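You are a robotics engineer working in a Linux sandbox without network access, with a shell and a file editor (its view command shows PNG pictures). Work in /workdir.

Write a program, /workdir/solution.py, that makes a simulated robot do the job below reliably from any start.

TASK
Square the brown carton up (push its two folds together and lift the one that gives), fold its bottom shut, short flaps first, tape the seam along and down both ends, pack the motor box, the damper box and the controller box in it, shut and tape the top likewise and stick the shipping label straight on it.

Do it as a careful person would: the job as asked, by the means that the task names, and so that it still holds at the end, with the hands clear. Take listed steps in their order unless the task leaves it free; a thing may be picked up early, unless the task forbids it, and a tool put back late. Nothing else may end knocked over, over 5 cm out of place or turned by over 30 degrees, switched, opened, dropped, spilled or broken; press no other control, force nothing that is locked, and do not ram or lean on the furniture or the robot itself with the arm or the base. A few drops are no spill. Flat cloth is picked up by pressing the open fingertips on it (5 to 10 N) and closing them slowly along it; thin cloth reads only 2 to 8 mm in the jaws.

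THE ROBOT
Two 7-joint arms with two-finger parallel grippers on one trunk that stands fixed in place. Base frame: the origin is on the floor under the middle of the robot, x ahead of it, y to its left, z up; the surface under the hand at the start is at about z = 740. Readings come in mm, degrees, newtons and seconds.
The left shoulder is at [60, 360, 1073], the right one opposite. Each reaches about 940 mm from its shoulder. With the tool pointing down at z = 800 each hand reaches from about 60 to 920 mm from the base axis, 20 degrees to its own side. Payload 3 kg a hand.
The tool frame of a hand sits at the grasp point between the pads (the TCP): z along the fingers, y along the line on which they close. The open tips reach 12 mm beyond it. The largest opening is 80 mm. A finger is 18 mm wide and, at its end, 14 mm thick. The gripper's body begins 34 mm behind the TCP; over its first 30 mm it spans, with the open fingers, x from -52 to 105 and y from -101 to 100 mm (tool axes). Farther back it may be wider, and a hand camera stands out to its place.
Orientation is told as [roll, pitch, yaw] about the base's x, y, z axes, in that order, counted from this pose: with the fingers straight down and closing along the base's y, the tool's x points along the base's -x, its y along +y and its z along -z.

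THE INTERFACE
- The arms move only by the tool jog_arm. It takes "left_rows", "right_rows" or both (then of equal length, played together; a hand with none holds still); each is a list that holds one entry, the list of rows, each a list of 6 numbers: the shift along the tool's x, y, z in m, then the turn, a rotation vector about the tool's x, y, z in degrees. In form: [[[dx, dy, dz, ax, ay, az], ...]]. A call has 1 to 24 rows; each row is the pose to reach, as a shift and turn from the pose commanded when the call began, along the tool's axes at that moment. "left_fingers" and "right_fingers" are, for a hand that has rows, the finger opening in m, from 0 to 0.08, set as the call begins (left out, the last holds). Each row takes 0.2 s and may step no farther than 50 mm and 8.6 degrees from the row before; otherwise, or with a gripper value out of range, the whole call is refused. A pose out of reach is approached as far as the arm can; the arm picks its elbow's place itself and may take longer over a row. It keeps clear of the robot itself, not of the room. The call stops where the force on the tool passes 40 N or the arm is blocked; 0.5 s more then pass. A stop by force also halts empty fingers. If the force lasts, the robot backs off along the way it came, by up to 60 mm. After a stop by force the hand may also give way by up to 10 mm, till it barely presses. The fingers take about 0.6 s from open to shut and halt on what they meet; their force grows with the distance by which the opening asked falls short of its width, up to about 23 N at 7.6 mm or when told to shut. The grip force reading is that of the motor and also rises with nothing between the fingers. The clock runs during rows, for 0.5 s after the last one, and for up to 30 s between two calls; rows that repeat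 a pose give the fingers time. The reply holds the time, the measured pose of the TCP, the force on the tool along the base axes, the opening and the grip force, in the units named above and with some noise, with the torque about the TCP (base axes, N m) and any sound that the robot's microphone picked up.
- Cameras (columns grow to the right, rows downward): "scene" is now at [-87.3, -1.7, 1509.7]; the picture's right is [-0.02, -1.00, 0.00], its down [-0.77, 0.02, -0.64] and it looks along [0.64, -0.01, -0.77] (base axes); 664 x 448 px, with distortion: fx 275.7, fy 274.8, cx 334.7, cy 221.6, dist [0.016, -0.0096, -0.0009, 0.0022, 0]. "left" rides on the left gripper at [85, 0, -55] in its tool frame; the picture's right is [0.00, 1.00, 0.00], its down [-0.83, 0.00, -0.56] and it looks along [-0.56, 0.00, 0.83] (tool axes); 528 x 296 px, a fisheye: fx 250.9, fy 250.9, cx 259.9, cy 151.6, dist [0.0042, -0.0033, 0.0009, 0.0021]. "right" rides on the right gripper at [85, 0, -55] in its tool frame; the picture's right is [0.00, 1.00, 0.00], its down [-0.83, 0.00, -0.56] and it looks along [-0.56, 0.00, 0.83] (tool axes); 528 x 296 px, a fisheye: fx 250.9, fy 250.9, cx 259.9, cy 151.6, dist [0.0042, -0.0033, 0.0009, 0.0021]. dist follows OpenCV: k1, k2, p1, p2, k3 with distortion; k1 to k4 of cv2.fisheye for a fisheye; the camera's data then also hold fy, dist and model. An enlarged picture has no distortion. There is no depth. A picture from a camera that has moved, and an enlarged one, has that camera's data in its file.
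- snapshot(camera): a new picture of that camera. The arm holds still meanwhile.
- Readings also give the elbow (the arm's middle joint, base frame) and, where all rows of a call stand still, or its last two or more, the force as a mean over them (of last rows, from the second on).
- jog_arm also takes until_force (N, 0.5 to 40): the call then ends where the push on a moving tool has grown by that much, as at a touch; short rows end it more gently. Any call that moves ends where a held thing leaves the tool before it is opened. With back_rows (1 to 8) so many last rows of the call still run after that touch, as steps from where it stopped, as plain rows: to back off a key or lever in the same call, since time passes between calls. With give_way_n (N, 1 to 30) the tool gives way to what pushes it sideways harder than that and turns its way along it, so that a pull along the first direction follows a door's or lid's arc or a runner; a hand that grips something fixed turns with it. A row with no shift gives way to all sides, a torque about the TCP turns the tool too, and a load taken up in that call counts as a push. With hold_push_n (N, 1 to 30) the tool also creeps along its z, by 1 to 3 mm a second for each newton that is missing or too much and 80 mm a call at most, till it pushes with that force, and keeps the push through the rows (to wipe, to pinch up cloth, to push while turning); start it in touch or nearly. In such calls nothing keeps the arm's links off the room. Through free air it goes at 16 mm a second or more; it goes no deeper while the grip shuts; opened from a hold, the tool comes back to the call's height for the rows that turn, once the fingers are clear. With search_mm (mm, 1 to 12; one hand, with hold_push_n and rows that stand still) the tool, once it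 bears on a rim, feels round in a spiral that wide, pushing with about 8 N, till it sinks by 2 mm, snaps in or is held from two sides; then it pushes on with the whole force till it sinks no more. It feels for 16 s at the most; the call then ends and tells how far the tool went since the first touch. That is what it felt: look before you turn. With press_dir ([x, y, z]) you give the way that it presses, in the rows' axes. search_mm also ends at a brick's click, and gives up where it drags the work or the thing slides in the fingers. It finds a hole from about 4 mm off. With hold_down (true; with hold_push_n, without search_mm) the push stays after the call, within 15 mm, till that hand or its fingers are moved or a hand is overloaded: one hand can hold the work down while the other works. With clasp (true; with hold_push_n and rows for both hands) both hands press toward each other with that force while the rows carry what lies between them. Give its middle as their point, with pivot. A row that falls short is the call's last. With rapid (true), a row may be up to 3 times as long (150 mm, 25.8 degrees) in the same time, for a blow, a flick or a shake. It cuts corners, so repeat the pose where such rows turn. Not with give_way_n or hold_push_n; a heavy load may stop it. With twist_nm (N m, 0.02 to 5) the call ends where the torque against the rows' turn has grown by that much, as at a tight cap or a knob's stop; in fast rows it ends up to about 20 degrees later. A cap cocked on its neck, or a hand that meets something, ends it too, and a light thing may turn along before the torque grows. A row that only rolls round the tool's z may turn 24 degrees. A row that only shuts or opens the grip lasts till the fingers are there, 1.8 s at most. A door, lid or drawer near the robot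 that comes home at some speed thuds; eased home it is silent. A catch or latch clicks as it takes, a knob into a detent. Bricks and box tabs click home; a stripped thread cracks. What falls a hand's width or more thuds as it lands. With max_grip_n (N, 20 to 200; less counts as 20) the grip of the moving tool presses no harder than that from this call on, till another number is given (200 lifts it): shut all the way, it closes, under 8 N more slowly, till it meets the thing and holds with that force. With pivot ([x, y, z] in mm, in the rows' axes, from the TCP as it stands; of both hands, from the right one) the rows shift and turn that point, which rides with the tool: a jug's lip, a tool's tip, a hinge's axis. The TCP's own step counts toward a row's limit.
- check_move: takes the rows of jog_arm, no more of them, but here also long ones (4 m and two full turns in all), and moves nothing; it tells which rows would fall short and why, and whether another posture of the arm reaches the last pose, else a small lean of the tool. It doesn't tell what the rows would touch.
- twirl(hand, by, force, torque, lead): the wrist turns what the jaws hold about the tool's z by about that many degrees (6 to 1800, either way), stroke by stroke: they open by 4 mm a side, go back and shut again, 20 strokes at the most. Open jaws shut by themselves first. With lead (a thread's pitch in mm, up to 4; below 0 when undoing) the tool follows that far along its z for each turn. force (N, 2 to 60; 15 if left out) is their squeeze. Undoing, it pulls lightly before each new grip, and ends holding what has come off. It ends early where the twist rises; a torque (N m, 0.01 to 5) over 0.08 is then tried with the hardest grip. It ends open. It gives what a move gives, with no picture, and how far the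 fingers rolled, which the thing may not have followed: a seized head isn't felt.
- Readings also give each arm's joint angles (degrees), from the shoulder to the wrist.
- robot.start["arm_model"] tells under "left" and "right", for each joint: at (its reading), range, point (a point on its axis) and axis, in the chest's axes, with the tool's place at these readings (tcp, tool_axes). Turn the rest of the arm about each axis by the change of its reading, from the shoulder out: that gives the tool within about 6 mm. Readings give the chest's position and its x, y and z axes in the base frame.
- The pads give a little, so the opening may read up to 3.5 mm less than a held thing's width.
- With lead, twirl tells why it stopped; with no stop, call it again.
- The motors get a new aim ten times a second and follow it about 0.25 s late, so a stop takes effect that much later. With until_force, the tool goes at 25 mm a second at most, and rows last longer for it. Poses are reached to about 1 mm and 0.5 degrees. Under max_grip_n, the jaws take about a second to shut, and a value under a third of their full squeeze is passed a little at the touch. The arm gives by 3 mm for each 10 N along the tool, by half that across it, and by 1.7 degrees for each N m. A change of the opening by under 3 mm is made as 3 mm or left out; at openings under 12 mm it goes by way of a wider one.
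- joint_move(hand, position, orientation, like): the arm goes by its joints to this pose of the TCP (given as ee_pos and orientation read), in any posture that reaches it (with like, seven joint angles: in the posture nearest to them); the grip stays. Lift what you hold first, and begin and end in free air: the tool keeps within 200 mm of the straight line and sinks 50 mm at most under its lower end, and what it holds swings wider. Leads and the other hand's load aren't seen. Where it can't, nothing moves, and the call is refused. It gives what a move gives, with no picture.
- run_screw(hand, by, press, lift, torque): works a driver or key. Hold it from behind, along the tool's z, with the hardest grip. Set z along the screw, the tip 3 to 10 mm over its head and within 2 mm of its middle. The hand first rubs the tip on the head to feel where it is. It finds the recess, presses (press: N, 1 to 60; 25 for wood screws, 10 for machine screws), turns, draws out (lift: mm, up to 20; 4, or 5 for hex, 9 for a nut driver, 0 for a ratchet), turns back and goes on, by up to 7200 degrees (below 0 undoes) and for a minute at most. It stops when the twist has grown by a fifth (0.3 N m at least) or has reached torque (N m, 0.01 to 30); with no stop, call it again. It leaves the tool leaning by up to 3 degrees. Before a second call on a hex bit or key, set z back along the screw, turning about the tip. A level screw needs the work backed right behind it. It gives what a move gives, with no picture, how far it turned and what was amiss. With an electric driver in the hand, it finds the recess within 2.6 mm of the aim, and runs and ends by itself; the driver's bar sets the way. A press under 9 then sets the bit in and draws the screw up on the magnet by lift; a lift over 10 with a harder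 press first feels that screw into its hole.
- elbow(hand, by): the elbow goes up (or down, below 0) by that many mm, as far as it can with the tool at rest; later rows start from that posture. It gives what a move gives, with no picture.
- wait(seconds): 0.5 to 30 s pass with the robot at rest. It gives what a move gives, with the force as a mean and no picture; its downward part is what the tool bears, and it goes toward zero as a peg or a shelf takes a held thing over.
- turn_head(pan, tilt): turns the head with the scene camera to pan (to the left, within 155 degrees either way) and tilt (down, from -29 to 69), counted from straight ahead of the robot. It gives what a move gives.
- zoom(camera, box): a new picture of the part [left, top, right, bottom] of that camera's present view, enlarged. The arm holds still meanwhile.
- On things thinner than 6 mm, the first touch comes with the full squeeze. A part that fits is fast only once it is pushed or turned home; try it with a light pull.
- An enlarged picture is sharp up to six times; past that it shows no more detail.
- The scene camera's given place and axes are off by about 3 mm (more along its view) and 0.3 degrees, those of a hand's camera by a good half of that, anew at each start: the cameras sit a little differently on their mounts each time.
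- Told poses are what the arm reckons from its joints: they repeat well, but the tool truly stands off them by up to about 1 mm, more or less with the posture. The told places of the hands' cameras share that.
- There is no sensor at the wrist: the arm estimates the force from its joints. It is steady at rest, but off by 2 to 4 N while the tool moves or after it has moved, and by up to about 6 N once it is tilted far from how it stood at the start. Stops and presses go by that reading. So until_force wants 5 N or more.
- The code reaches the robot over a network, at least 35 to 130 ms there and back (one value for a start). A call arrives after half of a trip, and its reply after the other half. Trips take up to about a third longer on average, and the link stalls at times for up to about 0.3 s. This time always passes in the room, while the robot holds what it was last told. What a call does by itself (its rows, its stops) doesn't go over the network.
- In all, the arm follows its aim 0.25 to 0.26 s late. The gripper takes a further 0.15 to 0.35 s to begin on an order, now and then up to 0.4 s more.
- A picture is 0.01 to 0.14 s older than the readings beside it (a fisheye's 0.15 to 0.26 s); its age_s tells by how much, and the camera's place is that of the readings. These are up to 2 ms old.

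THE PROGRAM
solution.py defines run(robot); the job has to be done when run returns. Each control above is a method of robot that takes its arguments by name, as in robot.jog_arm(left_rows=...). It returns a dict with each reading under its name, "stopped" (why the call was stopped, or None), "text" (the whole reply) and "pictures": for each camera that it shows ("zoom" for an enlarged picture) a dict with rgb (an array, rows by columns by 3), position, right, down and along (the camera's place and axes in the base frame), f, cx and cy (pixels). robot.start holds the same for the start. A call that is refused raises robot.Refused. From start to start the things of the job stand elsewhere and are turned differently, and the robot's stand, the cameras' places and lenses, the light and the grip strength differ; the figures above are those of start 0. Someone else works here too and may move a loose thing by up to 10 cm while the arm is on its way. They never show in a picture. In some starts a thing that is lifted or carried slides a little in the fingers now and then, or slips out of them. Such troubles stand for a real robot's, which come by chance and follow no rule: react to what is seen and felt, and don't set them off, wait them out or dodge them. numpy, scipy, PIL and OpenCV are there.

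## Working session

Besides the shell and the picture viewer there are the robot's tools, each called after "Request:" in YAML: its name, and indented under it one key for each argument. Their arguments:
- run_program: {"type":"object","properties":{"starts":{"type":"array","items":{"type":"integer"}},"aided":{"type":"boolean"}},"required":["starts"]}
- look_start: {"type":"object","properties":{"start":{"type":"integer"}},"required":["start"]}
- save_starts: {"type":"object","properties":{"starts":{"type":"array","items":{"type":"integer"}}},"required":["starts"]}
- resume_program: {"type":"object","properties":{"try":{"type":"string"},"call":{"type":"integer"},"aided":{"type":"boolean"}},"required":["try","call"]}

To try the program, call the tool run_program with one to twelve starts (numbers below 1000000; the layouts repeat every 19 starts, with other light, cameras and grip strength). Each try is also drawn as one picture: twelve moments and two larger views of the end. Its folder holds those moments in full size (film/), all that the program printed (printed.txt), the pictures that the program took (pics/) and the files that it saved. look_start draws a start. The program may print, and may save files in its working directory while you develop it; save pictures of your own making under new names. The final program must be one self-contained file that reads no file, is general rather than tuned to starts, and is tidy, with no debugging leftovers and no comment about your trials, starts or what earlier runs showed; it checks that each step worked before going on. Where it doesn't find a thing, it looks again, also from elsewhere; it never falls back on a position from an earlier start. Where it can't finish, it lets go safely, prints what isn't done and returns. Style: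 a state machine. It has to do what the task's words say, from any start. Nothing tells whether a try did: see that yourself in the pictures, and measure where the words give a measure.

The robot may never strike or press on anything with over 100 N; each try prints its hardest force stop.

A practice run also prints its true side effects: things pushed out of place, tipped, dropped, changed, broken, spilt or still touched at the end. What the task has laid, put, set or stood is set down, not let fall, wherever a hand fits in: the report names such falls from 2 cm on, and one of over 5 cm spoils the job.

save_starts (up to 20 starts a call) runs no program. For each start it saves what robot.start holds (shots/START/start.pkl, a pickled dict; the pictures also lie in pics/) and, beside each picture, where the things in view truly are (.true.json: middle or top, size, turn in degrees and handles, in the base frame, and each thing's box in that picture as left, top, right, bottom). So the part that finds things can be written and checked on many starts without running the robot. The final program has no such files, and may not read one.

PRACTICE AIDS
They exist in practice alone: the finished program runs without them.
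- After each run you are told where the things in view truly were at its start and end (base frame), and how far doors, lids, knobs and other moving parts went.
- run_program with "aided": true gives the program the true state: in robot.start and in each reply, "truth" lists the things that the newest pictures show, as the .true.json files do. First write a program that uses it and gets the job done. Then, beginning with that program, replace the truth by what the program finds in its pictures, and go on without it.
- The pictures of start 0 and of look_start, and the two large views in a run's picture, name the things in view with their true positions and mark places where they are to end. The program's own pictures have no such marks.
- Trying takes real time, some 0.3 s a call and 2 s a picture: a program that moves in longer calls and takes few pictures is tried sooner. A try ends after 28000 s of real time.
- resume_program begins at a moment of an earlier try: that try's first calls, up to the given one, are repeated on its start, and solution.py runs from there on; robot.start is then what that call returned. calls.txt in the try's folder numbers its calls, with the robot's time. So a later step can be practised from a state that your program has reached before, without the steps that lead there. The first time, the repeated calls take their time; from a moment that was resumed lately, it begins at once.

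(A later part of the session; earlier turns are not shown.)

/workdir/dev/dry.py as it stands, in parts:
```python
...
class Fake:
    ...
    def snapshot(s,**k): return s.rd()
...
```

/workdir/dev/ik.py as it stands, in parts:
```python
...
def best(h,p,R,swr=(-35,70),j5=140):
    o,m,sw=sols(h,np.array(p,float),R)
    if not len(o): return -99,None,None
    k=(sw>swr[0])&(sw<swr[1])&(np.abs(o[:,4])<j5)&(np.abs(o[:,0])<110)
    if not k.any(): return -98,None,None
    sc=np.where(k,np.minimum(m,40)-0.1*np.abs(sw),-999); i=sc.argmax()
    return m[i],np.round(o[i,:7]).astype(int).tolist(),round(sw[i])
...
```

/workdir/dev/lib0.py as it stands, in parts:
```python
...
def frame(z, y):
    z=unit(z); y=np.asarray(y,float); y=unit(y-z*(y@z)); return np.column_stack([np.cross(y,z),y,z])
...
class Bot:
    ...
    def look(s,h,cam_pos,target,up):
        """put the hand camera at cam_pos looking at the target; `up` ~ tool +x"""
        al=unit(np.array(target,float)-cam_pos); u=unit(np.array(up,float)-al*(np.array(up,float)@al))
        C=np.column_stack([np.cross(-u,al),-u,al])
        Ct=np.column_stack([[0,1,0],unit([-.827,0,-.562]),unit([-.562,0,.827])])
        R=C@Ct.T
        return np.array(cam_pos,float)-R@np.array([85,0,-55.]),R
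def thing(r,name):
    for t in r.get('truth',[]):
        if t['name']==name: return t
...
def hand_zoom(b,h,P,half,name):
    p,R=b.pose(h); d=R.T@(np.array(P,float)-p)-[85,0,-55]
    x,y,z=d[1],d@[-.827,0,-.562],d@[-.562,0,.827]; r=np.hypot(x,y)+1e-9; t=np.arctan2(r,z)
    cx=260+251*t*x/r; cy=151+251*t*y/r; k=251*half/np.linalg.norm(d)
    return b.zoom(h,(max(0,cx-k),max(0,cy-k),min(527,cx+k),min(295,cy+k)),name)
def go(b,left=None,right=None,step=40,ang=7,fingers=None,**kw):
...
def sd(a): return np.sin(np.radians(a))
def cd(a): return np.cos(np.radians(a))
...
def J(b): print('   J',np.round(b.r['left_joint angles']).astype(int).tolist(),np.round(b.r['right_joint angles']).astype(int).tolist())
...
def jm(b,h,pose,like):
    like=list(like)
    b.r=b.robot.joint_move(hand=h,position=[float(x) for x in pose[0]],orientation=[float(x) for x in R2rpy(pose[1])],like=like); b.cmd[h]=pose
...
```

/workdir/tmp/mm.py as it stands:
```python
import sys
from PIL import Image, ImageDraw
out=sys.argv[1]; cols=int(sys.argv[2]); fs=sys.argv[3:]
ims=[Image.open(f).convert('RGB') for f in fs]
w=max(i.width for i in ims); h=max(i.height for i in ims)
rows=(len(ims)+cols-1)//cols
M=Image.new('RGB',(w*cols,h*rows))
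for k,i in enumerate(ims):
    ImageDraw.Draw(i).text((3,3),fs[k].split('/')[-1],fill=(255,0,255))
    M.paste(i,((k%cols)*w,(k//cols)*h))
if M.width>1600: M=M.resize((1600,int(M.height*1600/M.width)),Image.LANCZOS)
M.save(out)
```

View /workdir/tmp/o.png

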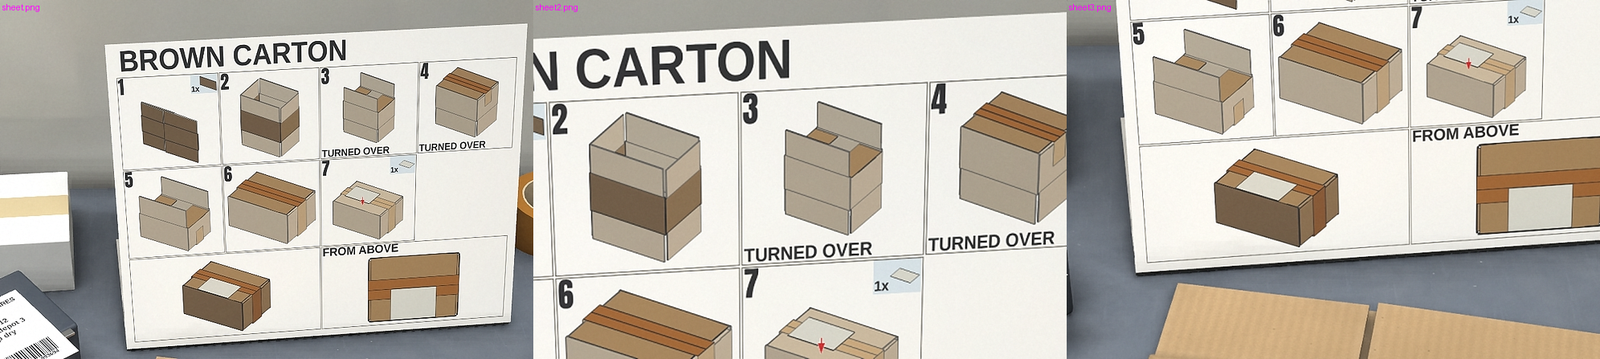

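```bash
cd /workdir; cat > dev/t.py <<'E'
def run(robot):
    np.set_printoptions(suppress=True)
    b=Bot(robot)
    Lc=np.array([694,-22,815.]); f=np.array([cd(158),sd(158),0]); s=np.cross(Z,f)
    def lab(tag):
        r=robot.snapshot(camera='scene'); t=thing(r,'shipping label'); print(tag,t and (t['centre'],t['yaw'],t['tilt'],t['size']),b.r['left_grip_width'],b.r['left_wrist_force'])
    p=38; z=-f*cd(p)-Z*sd(p); R=frame(z,Z)
    print(R[:,0])
    T=Lc+48*f
    jm(b,'left',(T+60*f+150*Z,R),[20,40,20,100,100,20,-100]); J(b)
    go(b,right=[b.look('right',T-230*Y+20*X+60*Z,T,Z+Y*0)]) if 0 else None
    go(b,left=[(T+50*f,R)],fingers={'left':34}); J(b); go(b,left=[(T,R)],step=8); lab('at'); hand_zoom(b,'left',T-20*f,70,'a')
    go(b,left=[(T,R)]*4,fingers={'left':0}); lab('shut'); hand_zoom(b,'left',T-20*f,70,'b')
    go(b,left=[(T+25*Z,R)],step=5); lab('up'); hand_zoom(b,'left',T-20*f+20*Z,70,'c')
    go(b,left=[(T+60*Z+10*f,R),(T+150*Z+30*f,R)],step=10); lab('up2'); hand_zoom(b,'left',T+130*Z,90,'d'); J(b)
E
python dev/dry.py 5; cat dev/lib0.py dev/t.py > solution.py
```

```text
[0.37460659 0.92718385 0.        ]
DRY line [12] left JUMP (147, 2, [-20, 38, 52, 121, -137, 30, 30], [55, 41, -19, 129, 10, -37, -77])
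DRY line [12] left q6 (-40, 3)
DRY line [12] left margin -7 row 4/4 [54, 47, -18, 125, 10, -40, -76] sw -14 zmin 756
DRY line [12] left q6 (-39, 0)
DRY line [12] left margin -6 row 1/7 [53, 47, -18, 124, 10, -39, -76] sw -15 zmin 756
at None 80 [0, 0, 0]
DRY line [13] left q6 (-34, 0)
DRY line [13] left margin -1 row 1/4 [48, 50, -14, 115, 11, -34, -80] sw -12 zmin 756
shut None 80 [0, 0, 0]
DRY line [14] left JUMP (151, 4, [49, 47, -15, 117, 11, -33, -80], [-7, 47, 40, 107, -140, 27, 31])
DRY line [14] left q6 (-34, 0)
DRY line [14] left margin -1 row 1/5 [49, 49, -15, 116, 11, -34, -80] sw -12 zmin 761
up None 80 [0, 0, 0]
DRY line [15] left q6 (15, 13)
up2 None 80 [0, 0, 0]
```

Request:
resume_program:
  try: "055_start5"
  call: 304
  aided: true

```text
start 5: the program ran to its end; ended at 634 s after 3 calls; force stops 0; side effects: none; picture: runs/057_start5/film.png
truly, at the start (base frame, mm): brown carton middle [605.0, -264.0, 742.0], turned -85.0 degrees; motor box middle [489.0, -48.0, 765.0], turned 121.0 degrees; brown carton inside top [561.0, -268.0, 818.0], turned -85.0 degrees; damper box middle [478.0, 47.0, 757.0], turned 40.0 degrees; controller box middle [583.0, 98.0, 755.0], turned 84.0 degrees; shipping label middle [697.0, -33.0, 815.0], turned -106.0 degrees; brown carton back bottom flap middle [529.0, -421.0, 751.0], turned to 0.0 degrees (shut 90.0, open 0.0); brown carton back wall middle [618.0, -414.0, 751.0], turned to 178.0 degrees (shut 90.0, open 0.0); brown carton front bottom flap middle [517.0, -272.0, 742.0], turned to 0.0 degrees (shut 90.0, open 0.0); landing cloth middle [545.0, 239.0, 760.0], its own corners [[571.0, 339.0, 741.0], [606.0, 260.0, 756.0], [576.0, 188.0, 782.0], [428.0, 276.0, 741.0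]], 23% lying open; brown carton left bottom flap middle [518.0, -236.0, 748.0], turned to 0.0 degrees (shut 90.0, open 0.0); brown carton back top flap middle [706.0, -406.0, 751.0], turned to 0.0 degrees (shut 90.0, open 0.0); brown carton left wall middle [603.0, -229.0, 748.0], turned to 2.0 degrees (shut 90.0, open 0.0); brown carton front top flap middle [694.0, -257.0, 742.0], turned to 0.0 degrees (shut 90.0, open 0.0); label feeder middle [723.0, -40.0, 777.0], turned -106.0 degrees; brown carton left top flap middle [687.0, -222.0, 748.0], turned to 0.0 degrees (shut 90.0, open 0.0)
truly, at the end (base frame, mm): brown carton middle [609.0, -297.0, 792.0], turned -165.0 degrees; shipping label middle [694.0, -22.0, 815.0], turned -112.0 degrees; label feeder middle [718.0, -31.0, 777.0], turned -112.0 degrees; brown carton back wall middle [569.0, -149.0, 792.0], turned to 90.6 degrees (shut 90.0, open 0.0); brown carton back top flap middle [579.0, -186.0, 843.0], turned to 90.3 degrees (shut 90.0, open 0.0); brown carton left top flap middle [660.0, -205.0, 839.0], turned to 90.0 degrees (shut 90.0, open 0.0); brown carton left wall middle [697.0, -194.0, 792.0], turned to 89.4 degrees (shut 90.0, open 0.0); red tape gun middle [603.0, -654.0, 769.0], turned 11.0 degrees; landing cloth middle [545.0, 239.0, 760.0], its own corners [[571.0, 339.0, 741.0], [606.0, 260.0, 756.0], [576.0, 188.0, 782.0], [428.0, 276.0, 741.0]], 23% lying open; brown carton right top flap middle [518.0, -241.0, 839.0], turned to 90.0 degrees (shut 90.0, open 0.0); brown carton front top flap middle [600.0, -260.0, 843.0], turned to 90.3 degrees (shut 90.0, open 0.0); brown carton right wall middle [481.0, -251.0, 792.0], turned to 89.4 degrees (shut 90.0, open 0.0); outgoing parcel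 middle [945.0, 45.0, 775.0], turned -86.0 degrees; spinner cap middle [725.0, -905.0, 751.0], turned -90.0 degrees; spare tape roll middle [895.0, -705.0, 764.0], turned -90.0 degrees; knurled shaft nut middle [725.0, -985.0, 747.0], turned -90.0 degrees
truly, parts that move: brown carton back bottom flap turns from 90 (shut) to 0 (open) degrees: 0 at the start, 0 to 0 on the way, 0 at the end; brown carton back wall turns from 90 (shut) to 0 (open) degrees: 178 at the start, 90.6 to 178 on the way, 90.6 at the end; brown carton front bottom flap turns from 90 (shut) to 0 (open) degrees: 0 at the start, 0 to 0 on the way, 0 at the end; brown carton left bottom flap turns from 90 (shut) to 0 (open) degrees: 0 at the start, 0 to 0 on the way, 0 at the end; brown carton back top flap turns from 90 (shut) to 0 (open) degrees: 0 at the start, 0 to 90.3 on the way, 90.3 at the end; brown carton left wall turns from 90 (shut) to 0 (open) degrees: 2 at the start, 2 to 89.4 on the way, 89.4 at the end; brown carton front top flap turns from 90 (shut) to 0 (open) degrees: 0 at the start, 0 to 90.3 on the way, 90.3 at the end; brown carton left top flap turns from 90 (shut) to 0 (open) degrees: 0 at the start, 0 to 90 on the way, 90 at the end
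[0.37460659 0.92718385 0.        ]
   J [26, 23, 17, 131, 41, -31, -119] [4, 14, -39, 112, 10, 57, -50]
SHORT ['left hand out of reach, approached as far as the arm can: row 2 (row 2: joint 6 at its end (1 is at the shoulder); short by 6.0 mm and 0.0 degrees)']
STOP None
 t 633.8 | l [598.1, 15.9, 896.5] [51.9, -0.1, -112.1] F[-2.1, -0.6, 1.2] w34.0 | r [563.9, -679.3, 1018.9] [-0.1, 0.0, 10.9] F[0.3, 0.8, 0.3] w59.8 
   J [65, 36, -32, 132, 2, -33, -68] [4, 14, -39, 112, 10, 57, -50]
 FL [-2.1, -0.6, 1.2] FR [0.3, 0.8, 0.3] C[609, -297, 792] yaw-165 tilt90 btf=90 bw=91 ftf=90 ltf=90 lw=89 rtf=90 rw=89
```

```bash
cd /workdir; d=$(ls -d runs/* | tail -1); python tmp/mm.py tmp/o.png 4 $d/{a,b,c,d}.png
```

```text
Traceback (most recent call last):
  File "/workdir/tmp/mm.py", line 4, in <module>
    ims=[Image.open(f).convert('RGB') for f in fs]
         ~~~~~~~~~~^^^
FileNotFoundError: [Errno 2] No such file or directory: 'runs/057_start5/a.png'
```

View /workdir/tmp/o.png

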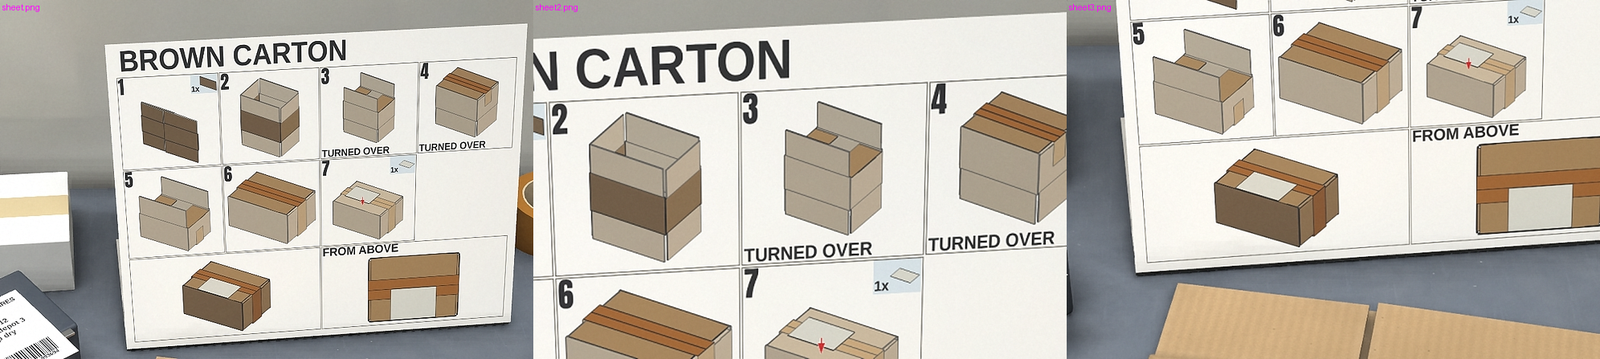

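```bash
cd /workdir; cat > tmp/lab.py <<'E'
import sys; sys.path.insert(0,'/workdir/dev'); sys.path.insert(0,'/workdir/tmp')
from lib0 import *; import ik, lays
for n in range(19):
    t=lays.T(n).get('label feeder')
    if not t: continue
    f=np.array([cd(t['yaw']-90),sd(t['yaw']-90),0]); T=np.array([*t['centre'][:2],815])+74*f
    s=f"{n:2d} {T[0]:.0f},{T[1]:.0f},{t['yaw']:.0f}"
    for h in('left','right'):
      s+=' ||'
      for p in (38,50,62):
        o=[ik.best(h,T,frame(-f*cd(p)-Z*sd(p),sg*Z),swr=(-45,70),j5=150) for sg in(1,-1)]
        s+=' |'+' '.join(f"{x[0]:3.0f}/{x[1][5] if x[1] else 0:3d}" for x in o)
    print(s)
E
python tmp/lab.py
```

```text
 0 642,123,-53 || | 60/ 46  60/ 46 | 60/ 37  60/ 37 | 60/ 30  48/ 30 || | 25/ 18  25/ 18 | 40/ 11  43/ 12 | 40/  9  41/  8
 1 628,139,-73 || | 51/ 35  51/ 35 | 55/ 22  55/ 22 | 49/ 16  40/ 16 || | 43/ 20  43/ 20 | 36/ 20  44/ 13 | 32/ 24  45/ 17
 2 547,108,-96 || | 22/ 36  22/ 36 | 37/ 28  37/ 28 | 41/  8  41/  8 || | 55/ 43  55/ 43 | 55/ 33  55/ 33 | 40/ 32  55/ 27
 3 707,24,-80 || | 49/ 34  49/ 34 | 48/ 25  46/ 25 | 48/ 23  30/ 42 || | 43/ 17  43/ 17 | 34/ 13  45/ 13 | 37/ 21  47/ 15
 5 652,-20,-106 || | 29/ 21  29/ 21 | 42/  9  42/  9 | 42/  9  40/  8 || | 55/ 37  55/ 37 | 55/ 27  55/ 27 | 40/ 37  54/ 25
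 6 784,-12,-96 || | 33/ 16  33/ 16 | 38/  5  28/ 11 | 33/ 23  28/ 30 || | 36/ 31  36/ 31 | 30/ 30  39/ 11 | 14/ 46  34/ 27
 8 794,105,-121 || | 31/  1  38/ 12 | 39/  8  41/  8 | 43/ 13  43/ 13 || |-99/  0 -99/  0 |-99/  0 -99/  0 |-99/  0 -99/  0
 9 665,160,-97 || | 17/ 33  17/ 33 | 40/ 19  40/ 19 | 42/  9  43/ 10 || | 34/ 40  34/ 40 | 34/ 35  34/ 35 | 27/ 51  32/ 37
10 567,34,-87 || | 47/ 35  47/ 35 | 54/ 22  54/ 22 | 47/ 14  40/ 14 || | 49/ 32  49/ 32 | 56/ 23  56/ 23 | 39/ 30  50/ 17
11 686,65,-83 || | 52/ 28  52/ 28 | 46/ 13  46/ 13 | 50/ 17  30/ 32 || | 44/ 23  44/ 23 | 38/ 21  44/ 16 | 28/ 25  45/ 19
12 627,51,-56 || | 57/ 46  57/ 46 | 57/ 41  57/ 41 | 58/ 33  48/ 33 || | 18/ 28  18/ 28 | 40/  7  41/  8 | 41/  8  40/  7
14 753,40,-65 || | 41/ 40  41/ 40 | 40/ 35  40/ 35 | 40/ 34  34/ 51 || | 34/ 16  34/ 16 | 37/  4  37/  5 | 38/ 16  39/ 14
15 719,52,-85 || | 49/ 26  49/ 26 | 48/ 21  45/ 21 | 49/ 18  26/ 23 || | 40/ 21  40/ 21 | 33/ 26  41/ 16 | 25/ 27  41/ 21
16 656,48,-99 || | 28/ 24  28/ 24 | 42/  9  42/  9 | 41/  8  41/  8 || | 49/ 39  49/ 39 | 49/ 30  49/ 30 | 36/ 48  49/ 26
17 542,5,-90 || | 47/ 36  47/ 36 | 53/ 24  53/ 24 | 48/ 15  42/ 15 || | 49/ 34  49/ 34 | 54/ 25  54/ 25 | 42/ 17  50/ 17
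18 580,103,-54 || | 53/ 45  53/ 45 | 52/ 38  52/ 38 | 52/ 29  52/ 29 || | 18/ 28  18/ 28 | 41/  8  41/  8 | 41/  8  40/  7
```

```bash
cd /workdir; ls; ls dev tmp runs | head -150; wc -l dev/*.py
```

```text
dev
pics
runs
shots
solution.py
start0
tmp
dev:
dry.py
ik.py
kin.py
lib0.py
t.py

runs:
002_start0
003_start0
004_start0
005_start0
006_start5
007_start5
008_start5
009_start5
010_start1
011_start1
012_start17
013_start7
014_start7
015_start7
016_start5
017_start5
018_start5
019_start5
020_start5
021_start5
022_start5
023_start5
024_start5
025_start5
026_start5
027_start5
028_start5
029_start5
030_start5
031_start5
032_start5
033_start5
034_start5
035_start5
036_start5
037_start5
038_start5
039_start5
040_start5
041_start5
042_start5
043_start5
044_start5
045_start5
046_start5
047_start5
048_start5
049_start5
050_start5
051_start5
052_start5
053_start5
054_start5
055_start5
056_start5
057_start5

tmp:
a.png
b.png
f2.py
grid.py
h_front.png
h_frontcz.png
h_frontz.png
h_side.png
h_side2.png
h_side2z.png
h_sidez.png
k1.py
k2.py
lab.py
lay.py
lay2.py
lays.py
m.png
m0.png
m1.png
m2.png
m3.png
mm.py
mont.py
o.png
o0.png
o1.png
o2.png
ortho.py
top.py
   48 dev/dry.py
   57 dev/ik.py
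   28 dev/kin.py
  275 dev/lib0.py
   15 dev/t.py
  423 total
```

```bash
cd /workdir; cat dev/lib0.py
```

```text
import numpy as np, cv2, json
from scipy.spatial.transform import Rotation as Rot
from PIL import Image
R0 = np.diag([-1.0, 1.0, -1.0])
def rpy2R(o): return Rot.from_euler('xyz', o, degrees=True).as_matrix() @ R0
def R2rpy(R): return Rot.from_matrix(R @ R0).as_euler('xyz', degrees=True)
def unit(v): v=np.asarray(v,float); return v/np.linalg.norm(v)
def frame(z, y):
    z=unit(z); y=np.asarray(y,float); y=unit(y-z*(y@z)); return np.column_stack([np.cross(y,z),y,z])
def rot(axis,deg): return Rot.from_rotvec(unit(axis)*np.radians(deg)).as_matrix()
class Bot:
    def __init__(s, robot):
        s.robot=robot; s.r=robot.start if 'left_ee_pos' in robot.start else robot.wait(seconds=0.5)
        s.cmd={h:s.pose(h) for h in ('left','right')}
    def pose(s,h): return np.array(s.r[h+'_ee_pos'],float), rpy2R(s.r[h+'_orientation'])
    def force(s,h): return np.array(s.r[h+'_wrist_force'],float)
    def interp(s,a,b,step=40,ang=7):
        rv=Rot.from_matrix(a[1].T@b[1]).as_rotvec()
        n=max(1,int(np.ceil(max(np.linalg.norm(b[0]-a[0])/step,np.degrees(np.linalg.norm(rv))/ang))))
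        return n,rv
    def play(s,paths,fingers=None,**kw):
        n=max(len(p) for p in paths.values())
        for k in range(0,n,24):
            a=dict(kw)
            ends={}
            for h,p in paths.items():
                p=list(p)+[p[-1]]*(n-len(p))
                p0,R=s.cmd[h]
                a[h+'_rows']=[[list(map(float,R.T@(q-p0)/1000))+list(map(float,np.degrees(Rot.from_matrix(R.T@Q).as_rotvec()))) for q,Q in p[k:k+24]]]
                ends[h]=p[k:k+24][-1]
                if fingers and h in fingers and k==0: a[h+'_fingers']=fingers[h]/1000
            s.r=s.robot.jog_arm(**a)
            short=[l for l in s.r['text'].split('\n') if 'reach' in l or 'short' in l]
            if short: print('SHORT',short)
            extra=[l for l in s.r['text'].split('\n') if not l.startswith(('clock','left_','right_','chest','head','left joints','right joints','stops so far')) and l not in short]
            if extra and not s.r['stopped']: print('NOTE',extra)
            if s.r['stopped'] or short:
                print('STOP',s.r['stopped'])
                for h in paths: s.cmd[h]=s.pose(h)
                if 'until_force' not in kw: s.show(); J(s); st(s); raise SystemExit
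                return s.r
            for h in paths: s.cmd[h]=ends[h]
        return s.r
    def move(s,left=None,right=None,step=40,ang=7,fingers=None,**kw):
        T={h:t for h,t in (('left',left),('right',right)) if t is not None}
        T={h:(np.array(t[0],float), s.cmd[h][1] if t[1] is None else t[1]) for h,t in T.items()}
        n=max(s.interp(s.cmd[h],T[h],step,ang)[0] for h in T)
        paths={}
        for h in T:
            a=s.cmd[h]; rv=s.interp(a,T[h])[1]
            paths[h]=[(a[0]+(T[h][0]-a[0])*k/n, a[1]@Rot.from_rotvec(rv*k/n).as_matrix()) for k in range(1,n+1)]
        return s.play(paths,fingers,**kw)
    def show(s,tag=''):
        r=s.r
        print(tag,'t',r['clock'],*[f"| {h[0]} {r[h+'_ee_pos']} {r[h+'_orientation']} F{r[h+'_wrist_force']} w{r[h+'_grip_width']}" for h in('left','right')], r['stopped'] or '')
    def save(s,p,name):
        Image.fromarray(p['rgb']).save(name+'.png')
        json.dump({k:(v.tolist() if hasattr(v,'tolist') else v) for k,v in p.items() if k!='rgb'},open(name+'.json','w'))
    def zoom(s,cam,box,name):
        r=s.robot.zoom(camera=cam,box=[int(x) for x in box]); s.save(r['pictures']['zoom'],name); return r
    def snap(s,cam,name):
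        r=s.robot.snapshot(camera=cam); s.save(r['pictures'][cam],name); return r
    def look(s,h,cam_pos,target,up):
        """put the hand camera at cam_pos looking at the target; `up` ~ tool +x"""
        al=unit(np.array(target,float)-cam_pos); u=unit(np.array(up,float)-al*(np.array(up,float)@al))
        C=np.column_stack([np.cross(-u,al),-u,al])
        Ct=np.column_stack([[0,1,0],unit([-.827,0,-.562]),unit([-.562,0,.827])])
        R=C@Ct.T
        return np.array(cam_pos,float)-R@np.array([85,0,-55.]),R
def thing(r,name):
    for t in r.get('truth',[]):
        if t['name']==name: return t
def carton_state(b,cam='scene'):
    r=b.robot.snapshot(camera=cam)
    s=[]
    for t in r.get('truth',[]):
        if t['name']=='brown carton': s.append(f"C{t['centre']} yaw{t['yaw']} tilt{t['tilt']}")
        elif 'now' in t: s.append(f"{t['name'][13:]}={t['now']}")
    print('   STATE','; '.join(sorted(s)))
    return r
Z=np.array([0,0,1.])
def wall(b,cam='scene'):
    r=b.robot.snapshot(camera=cam)
    c=thing(r,'brown carton'); w=thing(r,'brown carton back wall'); l=thing(r,'brown carton left wall')
    print('    ',c and (c['centre'],c['yaw'],c['tilt']), w and (w['now'],w['pivot']), l and l['now'])
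    return r
X=np.array([1.,0,0]); Y=np.array([0,1.,0])
def scene_zoom(b,P,half,name):
    c=b.robot.start['pictures']['scene']; d=np.array(P)-c['position']; z=d@c['along']
    x=c['f']*(d@c['right'])/z+c['cx']; y=c['f']*(d@c['down'])/z+c['cy']; h=c['f']*half/z
    return b.zoom('scene',(max(0,x-1.48*h),max(0,y-h),min(663,x+1.48*h),min(447,y+h)),name)
ROLL=np.array([-(141.5+42),-50+18,0])
def gp(pr,psi):
    x=Z*np.cos(np.radians(psi))-X*np.sin(np.radians(psi))
    Q=np.column_stack([x,np.cross(Y,x),Y]); return np.array(pr,float)-Q@ROLL,Q
def hand_zoom(b,h,P,half,name):
    p,R=b.pose(h); d=R.T@(np.array(P,float)-p)-[85,0,-55]
    x,y,z=d[1],d@[-.827,0,-.562],d@[-.562,0,.827]; r=np.hypot(x,y)+1e-9; t=np.arctan2(r,z)
    cx=260+251*t*x/r; cy=151+251*t*y/r; k=251*half/np.linalg.norm(d)
    return b.zoom(h,(max(0,cx-k),max(0,cy-k),min(527,cx+k),min(295,cy+k)),name)
def go(b,left=None,right=None,step=40,ang=7,fingers=None,**kw):
    W={h:list(w) for h,w in (('left',left),('right',right)) if w is not None}
    n=max(len(w) for w in W.values()); paths={h:[] for h in W}; cur={h:b.cmd[h] for h in W}
    for i in range(n):
        T={h:W[h][min(i,len(W[h])-1)] for h in W}
        T={h:(np.array(t[0],float),cur[h][1] if t[1] is None else t[1]) for h,t in T.items()}
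        m=max(b.interp(cur[h],T[h],step,ang)[0] for h in W)
        for h in W:
            a=cur[h]; rv=b.interp(a,T[h])[1]
            paths[h]+=[(a[0]+(T[h][0]-a[0])*k/m,a[1]@Rot.from_rotvec(rv*k/m).as_matrix()) for k in range(1,m+1)]
        cur=T
    return b.play(paths,fingers,**kw)
def sd(a): return np.sin(np.radians(a))
def cd(a): return np.cos(np.radians(a))
def at(P,R,off): return np.array(P,float)-R@np.array(off,float),R
def FF(b,tag=''):
    print(tag,'t',b.r['clock'],'FL',b.r['left_wrist_force'],'FR',b.r['right_wrist_force'])
def st(b,tag='',cam='scene'):
    r=b.robot.snapshot(camera=cam); s=[]
    for t in r.get('truth',[]):
        if t['name']=='brown carton': s.append(f"C{[int(x) for x in t['centre']]} yaw{t['yaw']:.0f} tilt{t['tilt']}")
        elif 'now' in t and 'carton' in t['name']: s.append(''.join(w[0] if w!='bottom' else 'B' for w in t['name'][13:].split())+f"={t['now']:.0f}")
    print(tag,'FL',b.r['left_wrist_force'],'FR',b.r['right_wrist_force'],' '.join(sorted(s)))
    return r
def sz(b,P,half,name):
    c=b.robot.snapshot(camera='scene')['pictures']['scene']; d=np.array(P)-c['position']; z=d@c['along']
    x=c['f']*(d@c['right'])/z+c['cx']; y=c['f']*(d@c['down'])/z+c['cy']; h=c['f']*half/z
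    return b.zoom('scene',(max(0,x-1.48*h),max(0,y-h),min(663,x+1.48*h),min(447,y+h)),name)
def claspR(n,d,beta=45):
    z=-(n*cd(beta)+d*sd(beta)); x=n*sd(beta)-d*cd(beta)
    return np.column_stack([x,np.cross(z,x),z])
def J(b): print('   J',np.round(b.r['left_joint angles']).astype(int).tolist(),np.round(b.r['right_joint angles']).astype(int).tolist())
def flip(b,M,n,half,grip,z1,M1,a0=62,lift=185,w=60):
    """M carton centre, n left normal, grip=(toward robot, up) offset"""
    f=np.cross(n,Z)
    def hands(Mc,a,gap):
        Q=rot(n,a); d=Q@(Z*cd(a0)-f*sd(a0)); g=Mc+Q@(-f*grip[0]+Z*grip[1])
        return [at(g+s*n*(half+gap),claspR(s*n,d),[-9,0,12]) for s in (1,-1)]
    def run(W,**k): return go(b,left=[x[0] for x in W],right=[x[1] for x in W],**k)
    run([hands(M+150*Z,0,40),hands(M+40*Z,0,25),hands(M,0,15)],fingers={'left':w,'right':w}); J(b)
    run([hands(M,0,-3.5)],step=4); st(b,'clasp')
    up=np.array([M[0],M[1],740+lift]); up1=np.array([M1[0],M1[1],740+lift])
    run([hands(up,0,-3.5)]+[hands(up+(up1-up)*a/90,a,-3.5) for a in range(10,91,10)],step=25,ang=6); st(b,'turned'); J(b)
    E=np.array([M1[0],M1[1],z1])
    run([hands(E+8*Z,90,-3.5)],step=20); run([hands(E,90,-3.5)],step=4); st(b,'down')
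    run([hands(E,90,12)],step=5); run([hands(E+30*Z,90,40),hands(E+150*Z,50,60)]); st(b,'free')
def axes(a): W=rot(Z,a); return W@X,W@Y,W
def carry(b,M0,a0,M1,a1,lift=8):
    e,n,W=axes(a0); g=M0+75*n+55*Z-25*e; R=W@R0
    go(b,left=[(g+60*Z,R)],fingers={'left':40}); go(b,left=[(g,R)],step=15); go(b,left=[(g,R)],fingers={'left':0})
    off=R.T@(M0-g); Q=rot(Z,a1)@R0
    go(b,left=[at(M0+lift*Z,R,off),at(M1+lift*Z,Q,off),at(M1,Q,off)],step=10,ang=4)
    p,R=b.cmd['left']; go(b,left=[(p,R)],fingers={'left':40}); go(b,left=[(p+50*Z,R),(p+90*Z-80*X+40*Y,R)]); st(b,'free')
def longs(b,M,a):
    e,n,W=axes(a)
    def F(s,x,z): return at(M+s*n*(75+x)+z*Z,claspR(s*n,Z,55),[-7.8,0,10.8])
    def both(W,**k): go(b,left=[F(1,*w) for w in W],right=[F(-1,*w) for w in W],**k)
    A=lambda a,r:(-r*sd(a)+2*cd(a),r*cd(a)+2*sd(a))
    both([(60,170),(20,62)],fingers={'left':60,'right':60})
    both([A(a,r) for a,r in ((0,58),(10,58),(20,58),(35,58),(50,52),(70,42),(86,38))],step=5); st(b,88)
    both([A(60,45),A(30,55),(20,62),(60,170)],step=20); st(b,'rel')
def take_gun(b,G,yaw):
    gx,gy,_=axes(yaw); RG=frame(-Z,gy); q=np.array([*G,769.])-42*gx-18*gy
    go(b,right=[(q+300*Z,RG),(q+40*Z,RG)],fingers={'right':50})
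    go(b,right=[(q,RG)],step=15); go(b,right=[(q,RG)],fingers={'right':0}); go(b,right=[(q+200*Z,RG)],step=20)
def put_gun(b,G,yaw):
    gx,gy,_=axes(yaw); RG=frame(-Z,gy); q=np.array([*G,769.])-42*gx-18*gy
    go(b,right=[(q+250*Z,RG),(q+20*Z,RG)],step=30,ang=5); go(b,right=[(q+Z,RG)],step=6); go(b,right=[(q+Z,RG)]*2,fingers={'right':60}); go(b,right=[(q+250*Z,RG)])
def tipat(P,R,nrm,y=0):
    """pose whose fingertip touches the plane through P with outward normal nrm"""
    d=R.T@(-nrm); reach=5*abs(d[0])+4
    return at(np.array(P,float)+nrm*reach,R,[0,y,8])
def clasp2(M,a,roll,beta,gap):
    e,n,W=axes(a); up=rot(n,roll)@(-Z); out=[]
    for s in (1,-1):
        R=rot(np.cross(s*n,up),beta)@claspR(s*n,-up,0)
        out.append(tipat(np.array(M,float)+s*n*(78.8+gap),R,s*n))
    return out
def jm(b,h,pose,like):
    like=list(like)
    b.r=b.robot.joint_move(hand=h,position=[float(x) for x in pose[0]],orientation=[float(x) for x in R2rpy(pose[1])],like=like); b.cmd[h]=pose
def tip_over(b,C0,a0,C1,a1,H,L,grip,opening,beta=10,like=None):
    """quarter roll away from the robot; grip = (along e, up) from the middle of the bounding box"""
    def hands(k,rho,lift,gap,be):
        C=np.array(C0,float)+(np.array(C1,float)-C0)*k; e,n,W=axes(a0+(a1-a0)*k); Q=rot(n,rho)
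        G=np.array([*C,740+H/2*cd(rho)+L/2*sd(rho)+lift])+Q@(e*grip[0]+Z*grip[1]); cam=Q@-e; out=[]
        for s in (1,-1):
            R=rot(np.cross(s*n,cam),be)@claspR(s*n,-cam,0); out.append(tipat(G+s*n*(78.8+gap),R,s*n))
        return out
    def both(W,**k): go(b,left=[hands(*w)[0] for w in W],right=[hands(*w)[1] for w in W],**k)
    if like:
        for h,p,l in zip(('left','right'),hands(0,0,150,60,0),like): jm(b,h,p,l)
    both([(0,0,150,40,0),(0,0,0,15,0)],fingers={'left':opening,'right':opening}); J(b)
    both([(0,0,0,-4,0)],step=4); st(b,'clasp')
    both([(0,0,10,-4,0)]+[(min(1,r/45),r,10,-4,beta*r/90) for r in range(10,91,10)],step=10,ang=4); st(b,'rolled'); J(b)
    both([(1,90,-0.5,-4,beta)],step=3); r=st(b,'down')
    print([(t['name'][13:],t.get('centre')) for t in r['truth'] if 'carton' in t['name']])
    both([(1,90,-0.5,12,beta)],step=4); both([(1,90,20,70,beta),(1,90,150,90,beta)]); st(b,'free')
def move_box(b,h,P,yaw,top,P1,yaw1,opening=80):
    R=rot(Z,yaw)@R0; Q=rot(Z,yaw1)@R0; p=np.array([*P,top-15.]); q=np.array([*P1,top-15.])
    go(b,**{h:[(p+200*Z,R),(p+50*Z,R)]},fingers={h:opening}); go(b,**{h:[(p,R)]},step=15); go(b,**{h:[(p,R)]},fingers={h:0}); w=b.r[h+'_grip_width']
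    go(b,**{h:[(p+70*Z,R),(q+70*Z,Q),(q+10*Z,Q)]},step=25); print('box',w,b.r[h+'_grip_width'],b.r[h+'_wrist_force']); go(b,**{h:[(q,Q)]},step=5); go(b,**{h:[(q,Q)]},fingers={h:opening}); go(b,**{h:[(q+200*Z,Q)]})
def spread(b,M,a,amax=80):
    e,n,W=axes(a)
    def F(s,ang,r,gap=0):
        R=claspR(s*n,Z,68); d=s*n*sd(ang)+Z*cd(ang); nr=-s*n*cd(ang)+Z*sd(ang)
        return tipat(M+s*n*75+d*r+nr*gap,R,nr)
    def both(W,**k): go(b,left=[F(1,*w) for w in W],right=[F(-1,*w) for w in W],**k)
    both([(0,170,12),(0,100,14),(0,60,14)],fingers={'left':60,'right':60}); J(b); st(b,'in')
    both([(20,60),(40,58)],step=6); st(b,40)
    both([(60,55),(amax,55)],step=6); st(b,amax)
    both([(50,58),(20,62),(10,100,5),(10,200,0)],step=15); st(b,'spread')
def leanR(c,tau):
    d=np.array([cd(c),sd(c),0]); z=-Z*cd(tau)+d*sd(tau); x=d*cd(tau)+Z*sd(tau); return np.column_stack([x,np.cross(z,x),z]),d
def pack(b,M,a,P,c,h,tau,off,y,floor,dip,opening,side=0):
    R,d=leanR(c,tau); p=np.array([*P,740+h-dip])+off*d
    go(b,right=[(p+230*Z,R),(p+40*Z,R)],fingers={'right':opening}); J(b); go(b,right=[(p,R)],step=10); go(b,right=[(p,R)],fingers={'right':0}); w=b.r['right_grip_width']
    Q,d=leanR(a-90,tau); q=np.array([*M[:2],floor+h-dip])+(y+off)*d; top=np.array([*M[:2],935+h])
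    go(b,right=[(p+(top[2]-p[2])*Z,R),(top,Q)],step=30); J(b); print(w,b.r['right_grip_width'])
    mid=np.array([*M[:2],0])+(y+off-side)*d
    go(b,right=[(top-60*Z,Q),(mid+(q[2]+70)*Z,Q)],step=15); st(b,'over')
    go(b,right=[(mid+(q[2]+35)*Z,Q),(q+20*Z,Q),(q,Q)],step=6); st(b,'down'); print((b.pose('right')[0]-q).round(1))
    go(b,right=[(q,Q)],fingers={'right':w+14}); go(b,right=[(q+20*Z,Q),(mid+(q[2]+70)*Z,Q),(top,Q)],step=12); r=st(b,'out')
    print([(t['name'][:3],t.get('centre'),t.get('tilt')) for t in r['truth'] if 'box' in t['name']])
def shorts(b,M,a):
    e=np.array([cd(a),sd(a),0])
    def F(s,a,r,t=15,gap=0):
        n=s*e; R=frame(-Z*cd(t)-n*sd(t),-n); k=7.75+gap
        return at(M+n*(110-r*sd(a)+k*cd(a))+Z*(r*cd(a)+k*sd(a)),R,[0,47,6])
    def both(W,**k): go(b,left=[F(-1,*w) for w in W],right=[F(1,*w) for w in W],**k)
    both([(0,200,15,30),(0,60,15,15)],fingers={'left':80,'right':80}); J(b)
    both([(0,60),(20,60),(40,60),(60,60),(80,60),(90,57,20),(100,52,25)],step=6); st(b,100)
    both([(105,40,20),(115,32),(135,30,10),(150,30,8),(165,30,5)],step=5); st(b,165)
    both([(135,30,10),(120,30),(90,30),(45,45),(0,80,15,20),(0,200,15,30)],step=10); st(b,'rel')
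def inward(b,M,a,angs,start=-62):
    e,n,W=axes(a)
    def F(s,ang,r,gap=0):
        R=claspR(s*n,Z,np.interp(ang,[-60,0],[40,55])); d=-s*n*sd(ang)+Z*cd(ang); nr=s*n*cd(ang)+Z*sd(ang)
        return tipat(M+s*n*77+d*r+nr*(gap+1.75),R,nr)
    def both(W,**k): go(b,left=[F(1,*w) for w in W],right=[F(-1,*w) for w in W],**k)
    both([(-25,230),(-45,130),(start,100),(start,60)],fingers={'left':60,'right':60}); J(b)
    R=lambda a: np.interp(a,[35,50,70,86],[58,52,42,38])
    cur=start
    for t in angs:
        both([(x,R(x)) for x in np.linspace(cur,t,8)[1:]],step=6); st(b,t)
        cur=t-55; both([(x,R(x)) for x in np.linspace(t,cur,4)[1:]],step=10); st(b,'   rest')
    both([(cur,100),(-25,230)])
def carry2(b,M0,a0,M1,a1,lean):
    e,n,W=axes(a0); d=n*sd(lean)+Z*cd(lean); g=M0+77*n+55*d-25*e; R=frame(-d,n)
    go(b,left=[(g+150*Z+60*d,R),(g+60*d,R)],fingers={'left':50}); J(b); go(b,left=[(g,R)],step=15); go(b,left=[(g,R)],fingers={'left':0})
    off=R.T@(M0-g); Q=rot(Z,a1-a0)@R
    go(b,left=[at(M1,Q,off)],step=8,ang=3); st(b,'moved'); J(b)
    p,R=b.cmd['left']; go(b,left=[(p,R)],fingers={'left':50}); go(b,left=[(p-50*R[:,2],R),(p-50*R[:,2]+100*Z,R)]); st(b,'free')
def tape(b,M,a,tail=60):
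    e,n,W=axes(a)
    d=W@np.array([cd(140),sd(140),0]); L=lambda z: at(M-65*e+z*Z,claspR(d,Z,55),[7.3,0,11.3])
    def G(x,z,psi=0):
        p,Q=gp([x,0,z],psi); return M+W@p,W@Q
    def rd(tag):
        f=W.T@b.force('right'); p,R=b.pose('right'); q=W.T@(p+R@ROLL-M)
        print(tag,'F',f.round(1),'roller',q.round(1),'w',b.r['right_grip_width'],'FL',b.r['left_wrist_force'])
    go(b,left=[L(140),L(70)],fingers={'left':76}); go(b,left=[L(-4)],step=6); st(b,'hold'); J(b)
    p,R=b.cmd['right']
    go(b,right=[(p+100*Z,R),G(150,70)],step=30,ang=5); go(b,right=[G(135,-tail)],step=20); J(b)
    go(b,right=[G(120,-tail)],step=4); rd('wall')
    go(b,right=[G(120,-2)],step=5); rd('up')
    go(b,right=[G(118,6),G(114,10),G(105,9)],step=3); rd('edge')
    go(b,right=[G(55,9)],step=5); rd('top')
    F=lambda y,z: at(M+30*e+n*y+z*Z,claspR(n,Z,55),[7.3,0,11.3])
    go(b,left=[L(30),F(120,60),F(64,20)],fingers={'left':60}); go(b,left=[F(64,-5)],step=4)
    go(b,right=[G(0,8,24),G(-70,7,50),G(-112,7,50)],step=6,ang=3); rd(50)
    go(b,right=[G(-121,7,50),G(-126,2,50),G(-127,-6,50),G(-123,-10,50),G(-119,-14,50)],step=3); rd('edge')
    go(b,right=[G(-119,-tail,50)],step=5); rd('down'); J(b)
    go(b,right=[G(-150,-tail,50),G(-170,-20,40),G(-170,60,25),G(-120,120,0)],step=8); st(b,'off')
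    q,Q=b.cmd['left']; go(b,left=[(q+100*Z+60*n,Q)],step=20)
```

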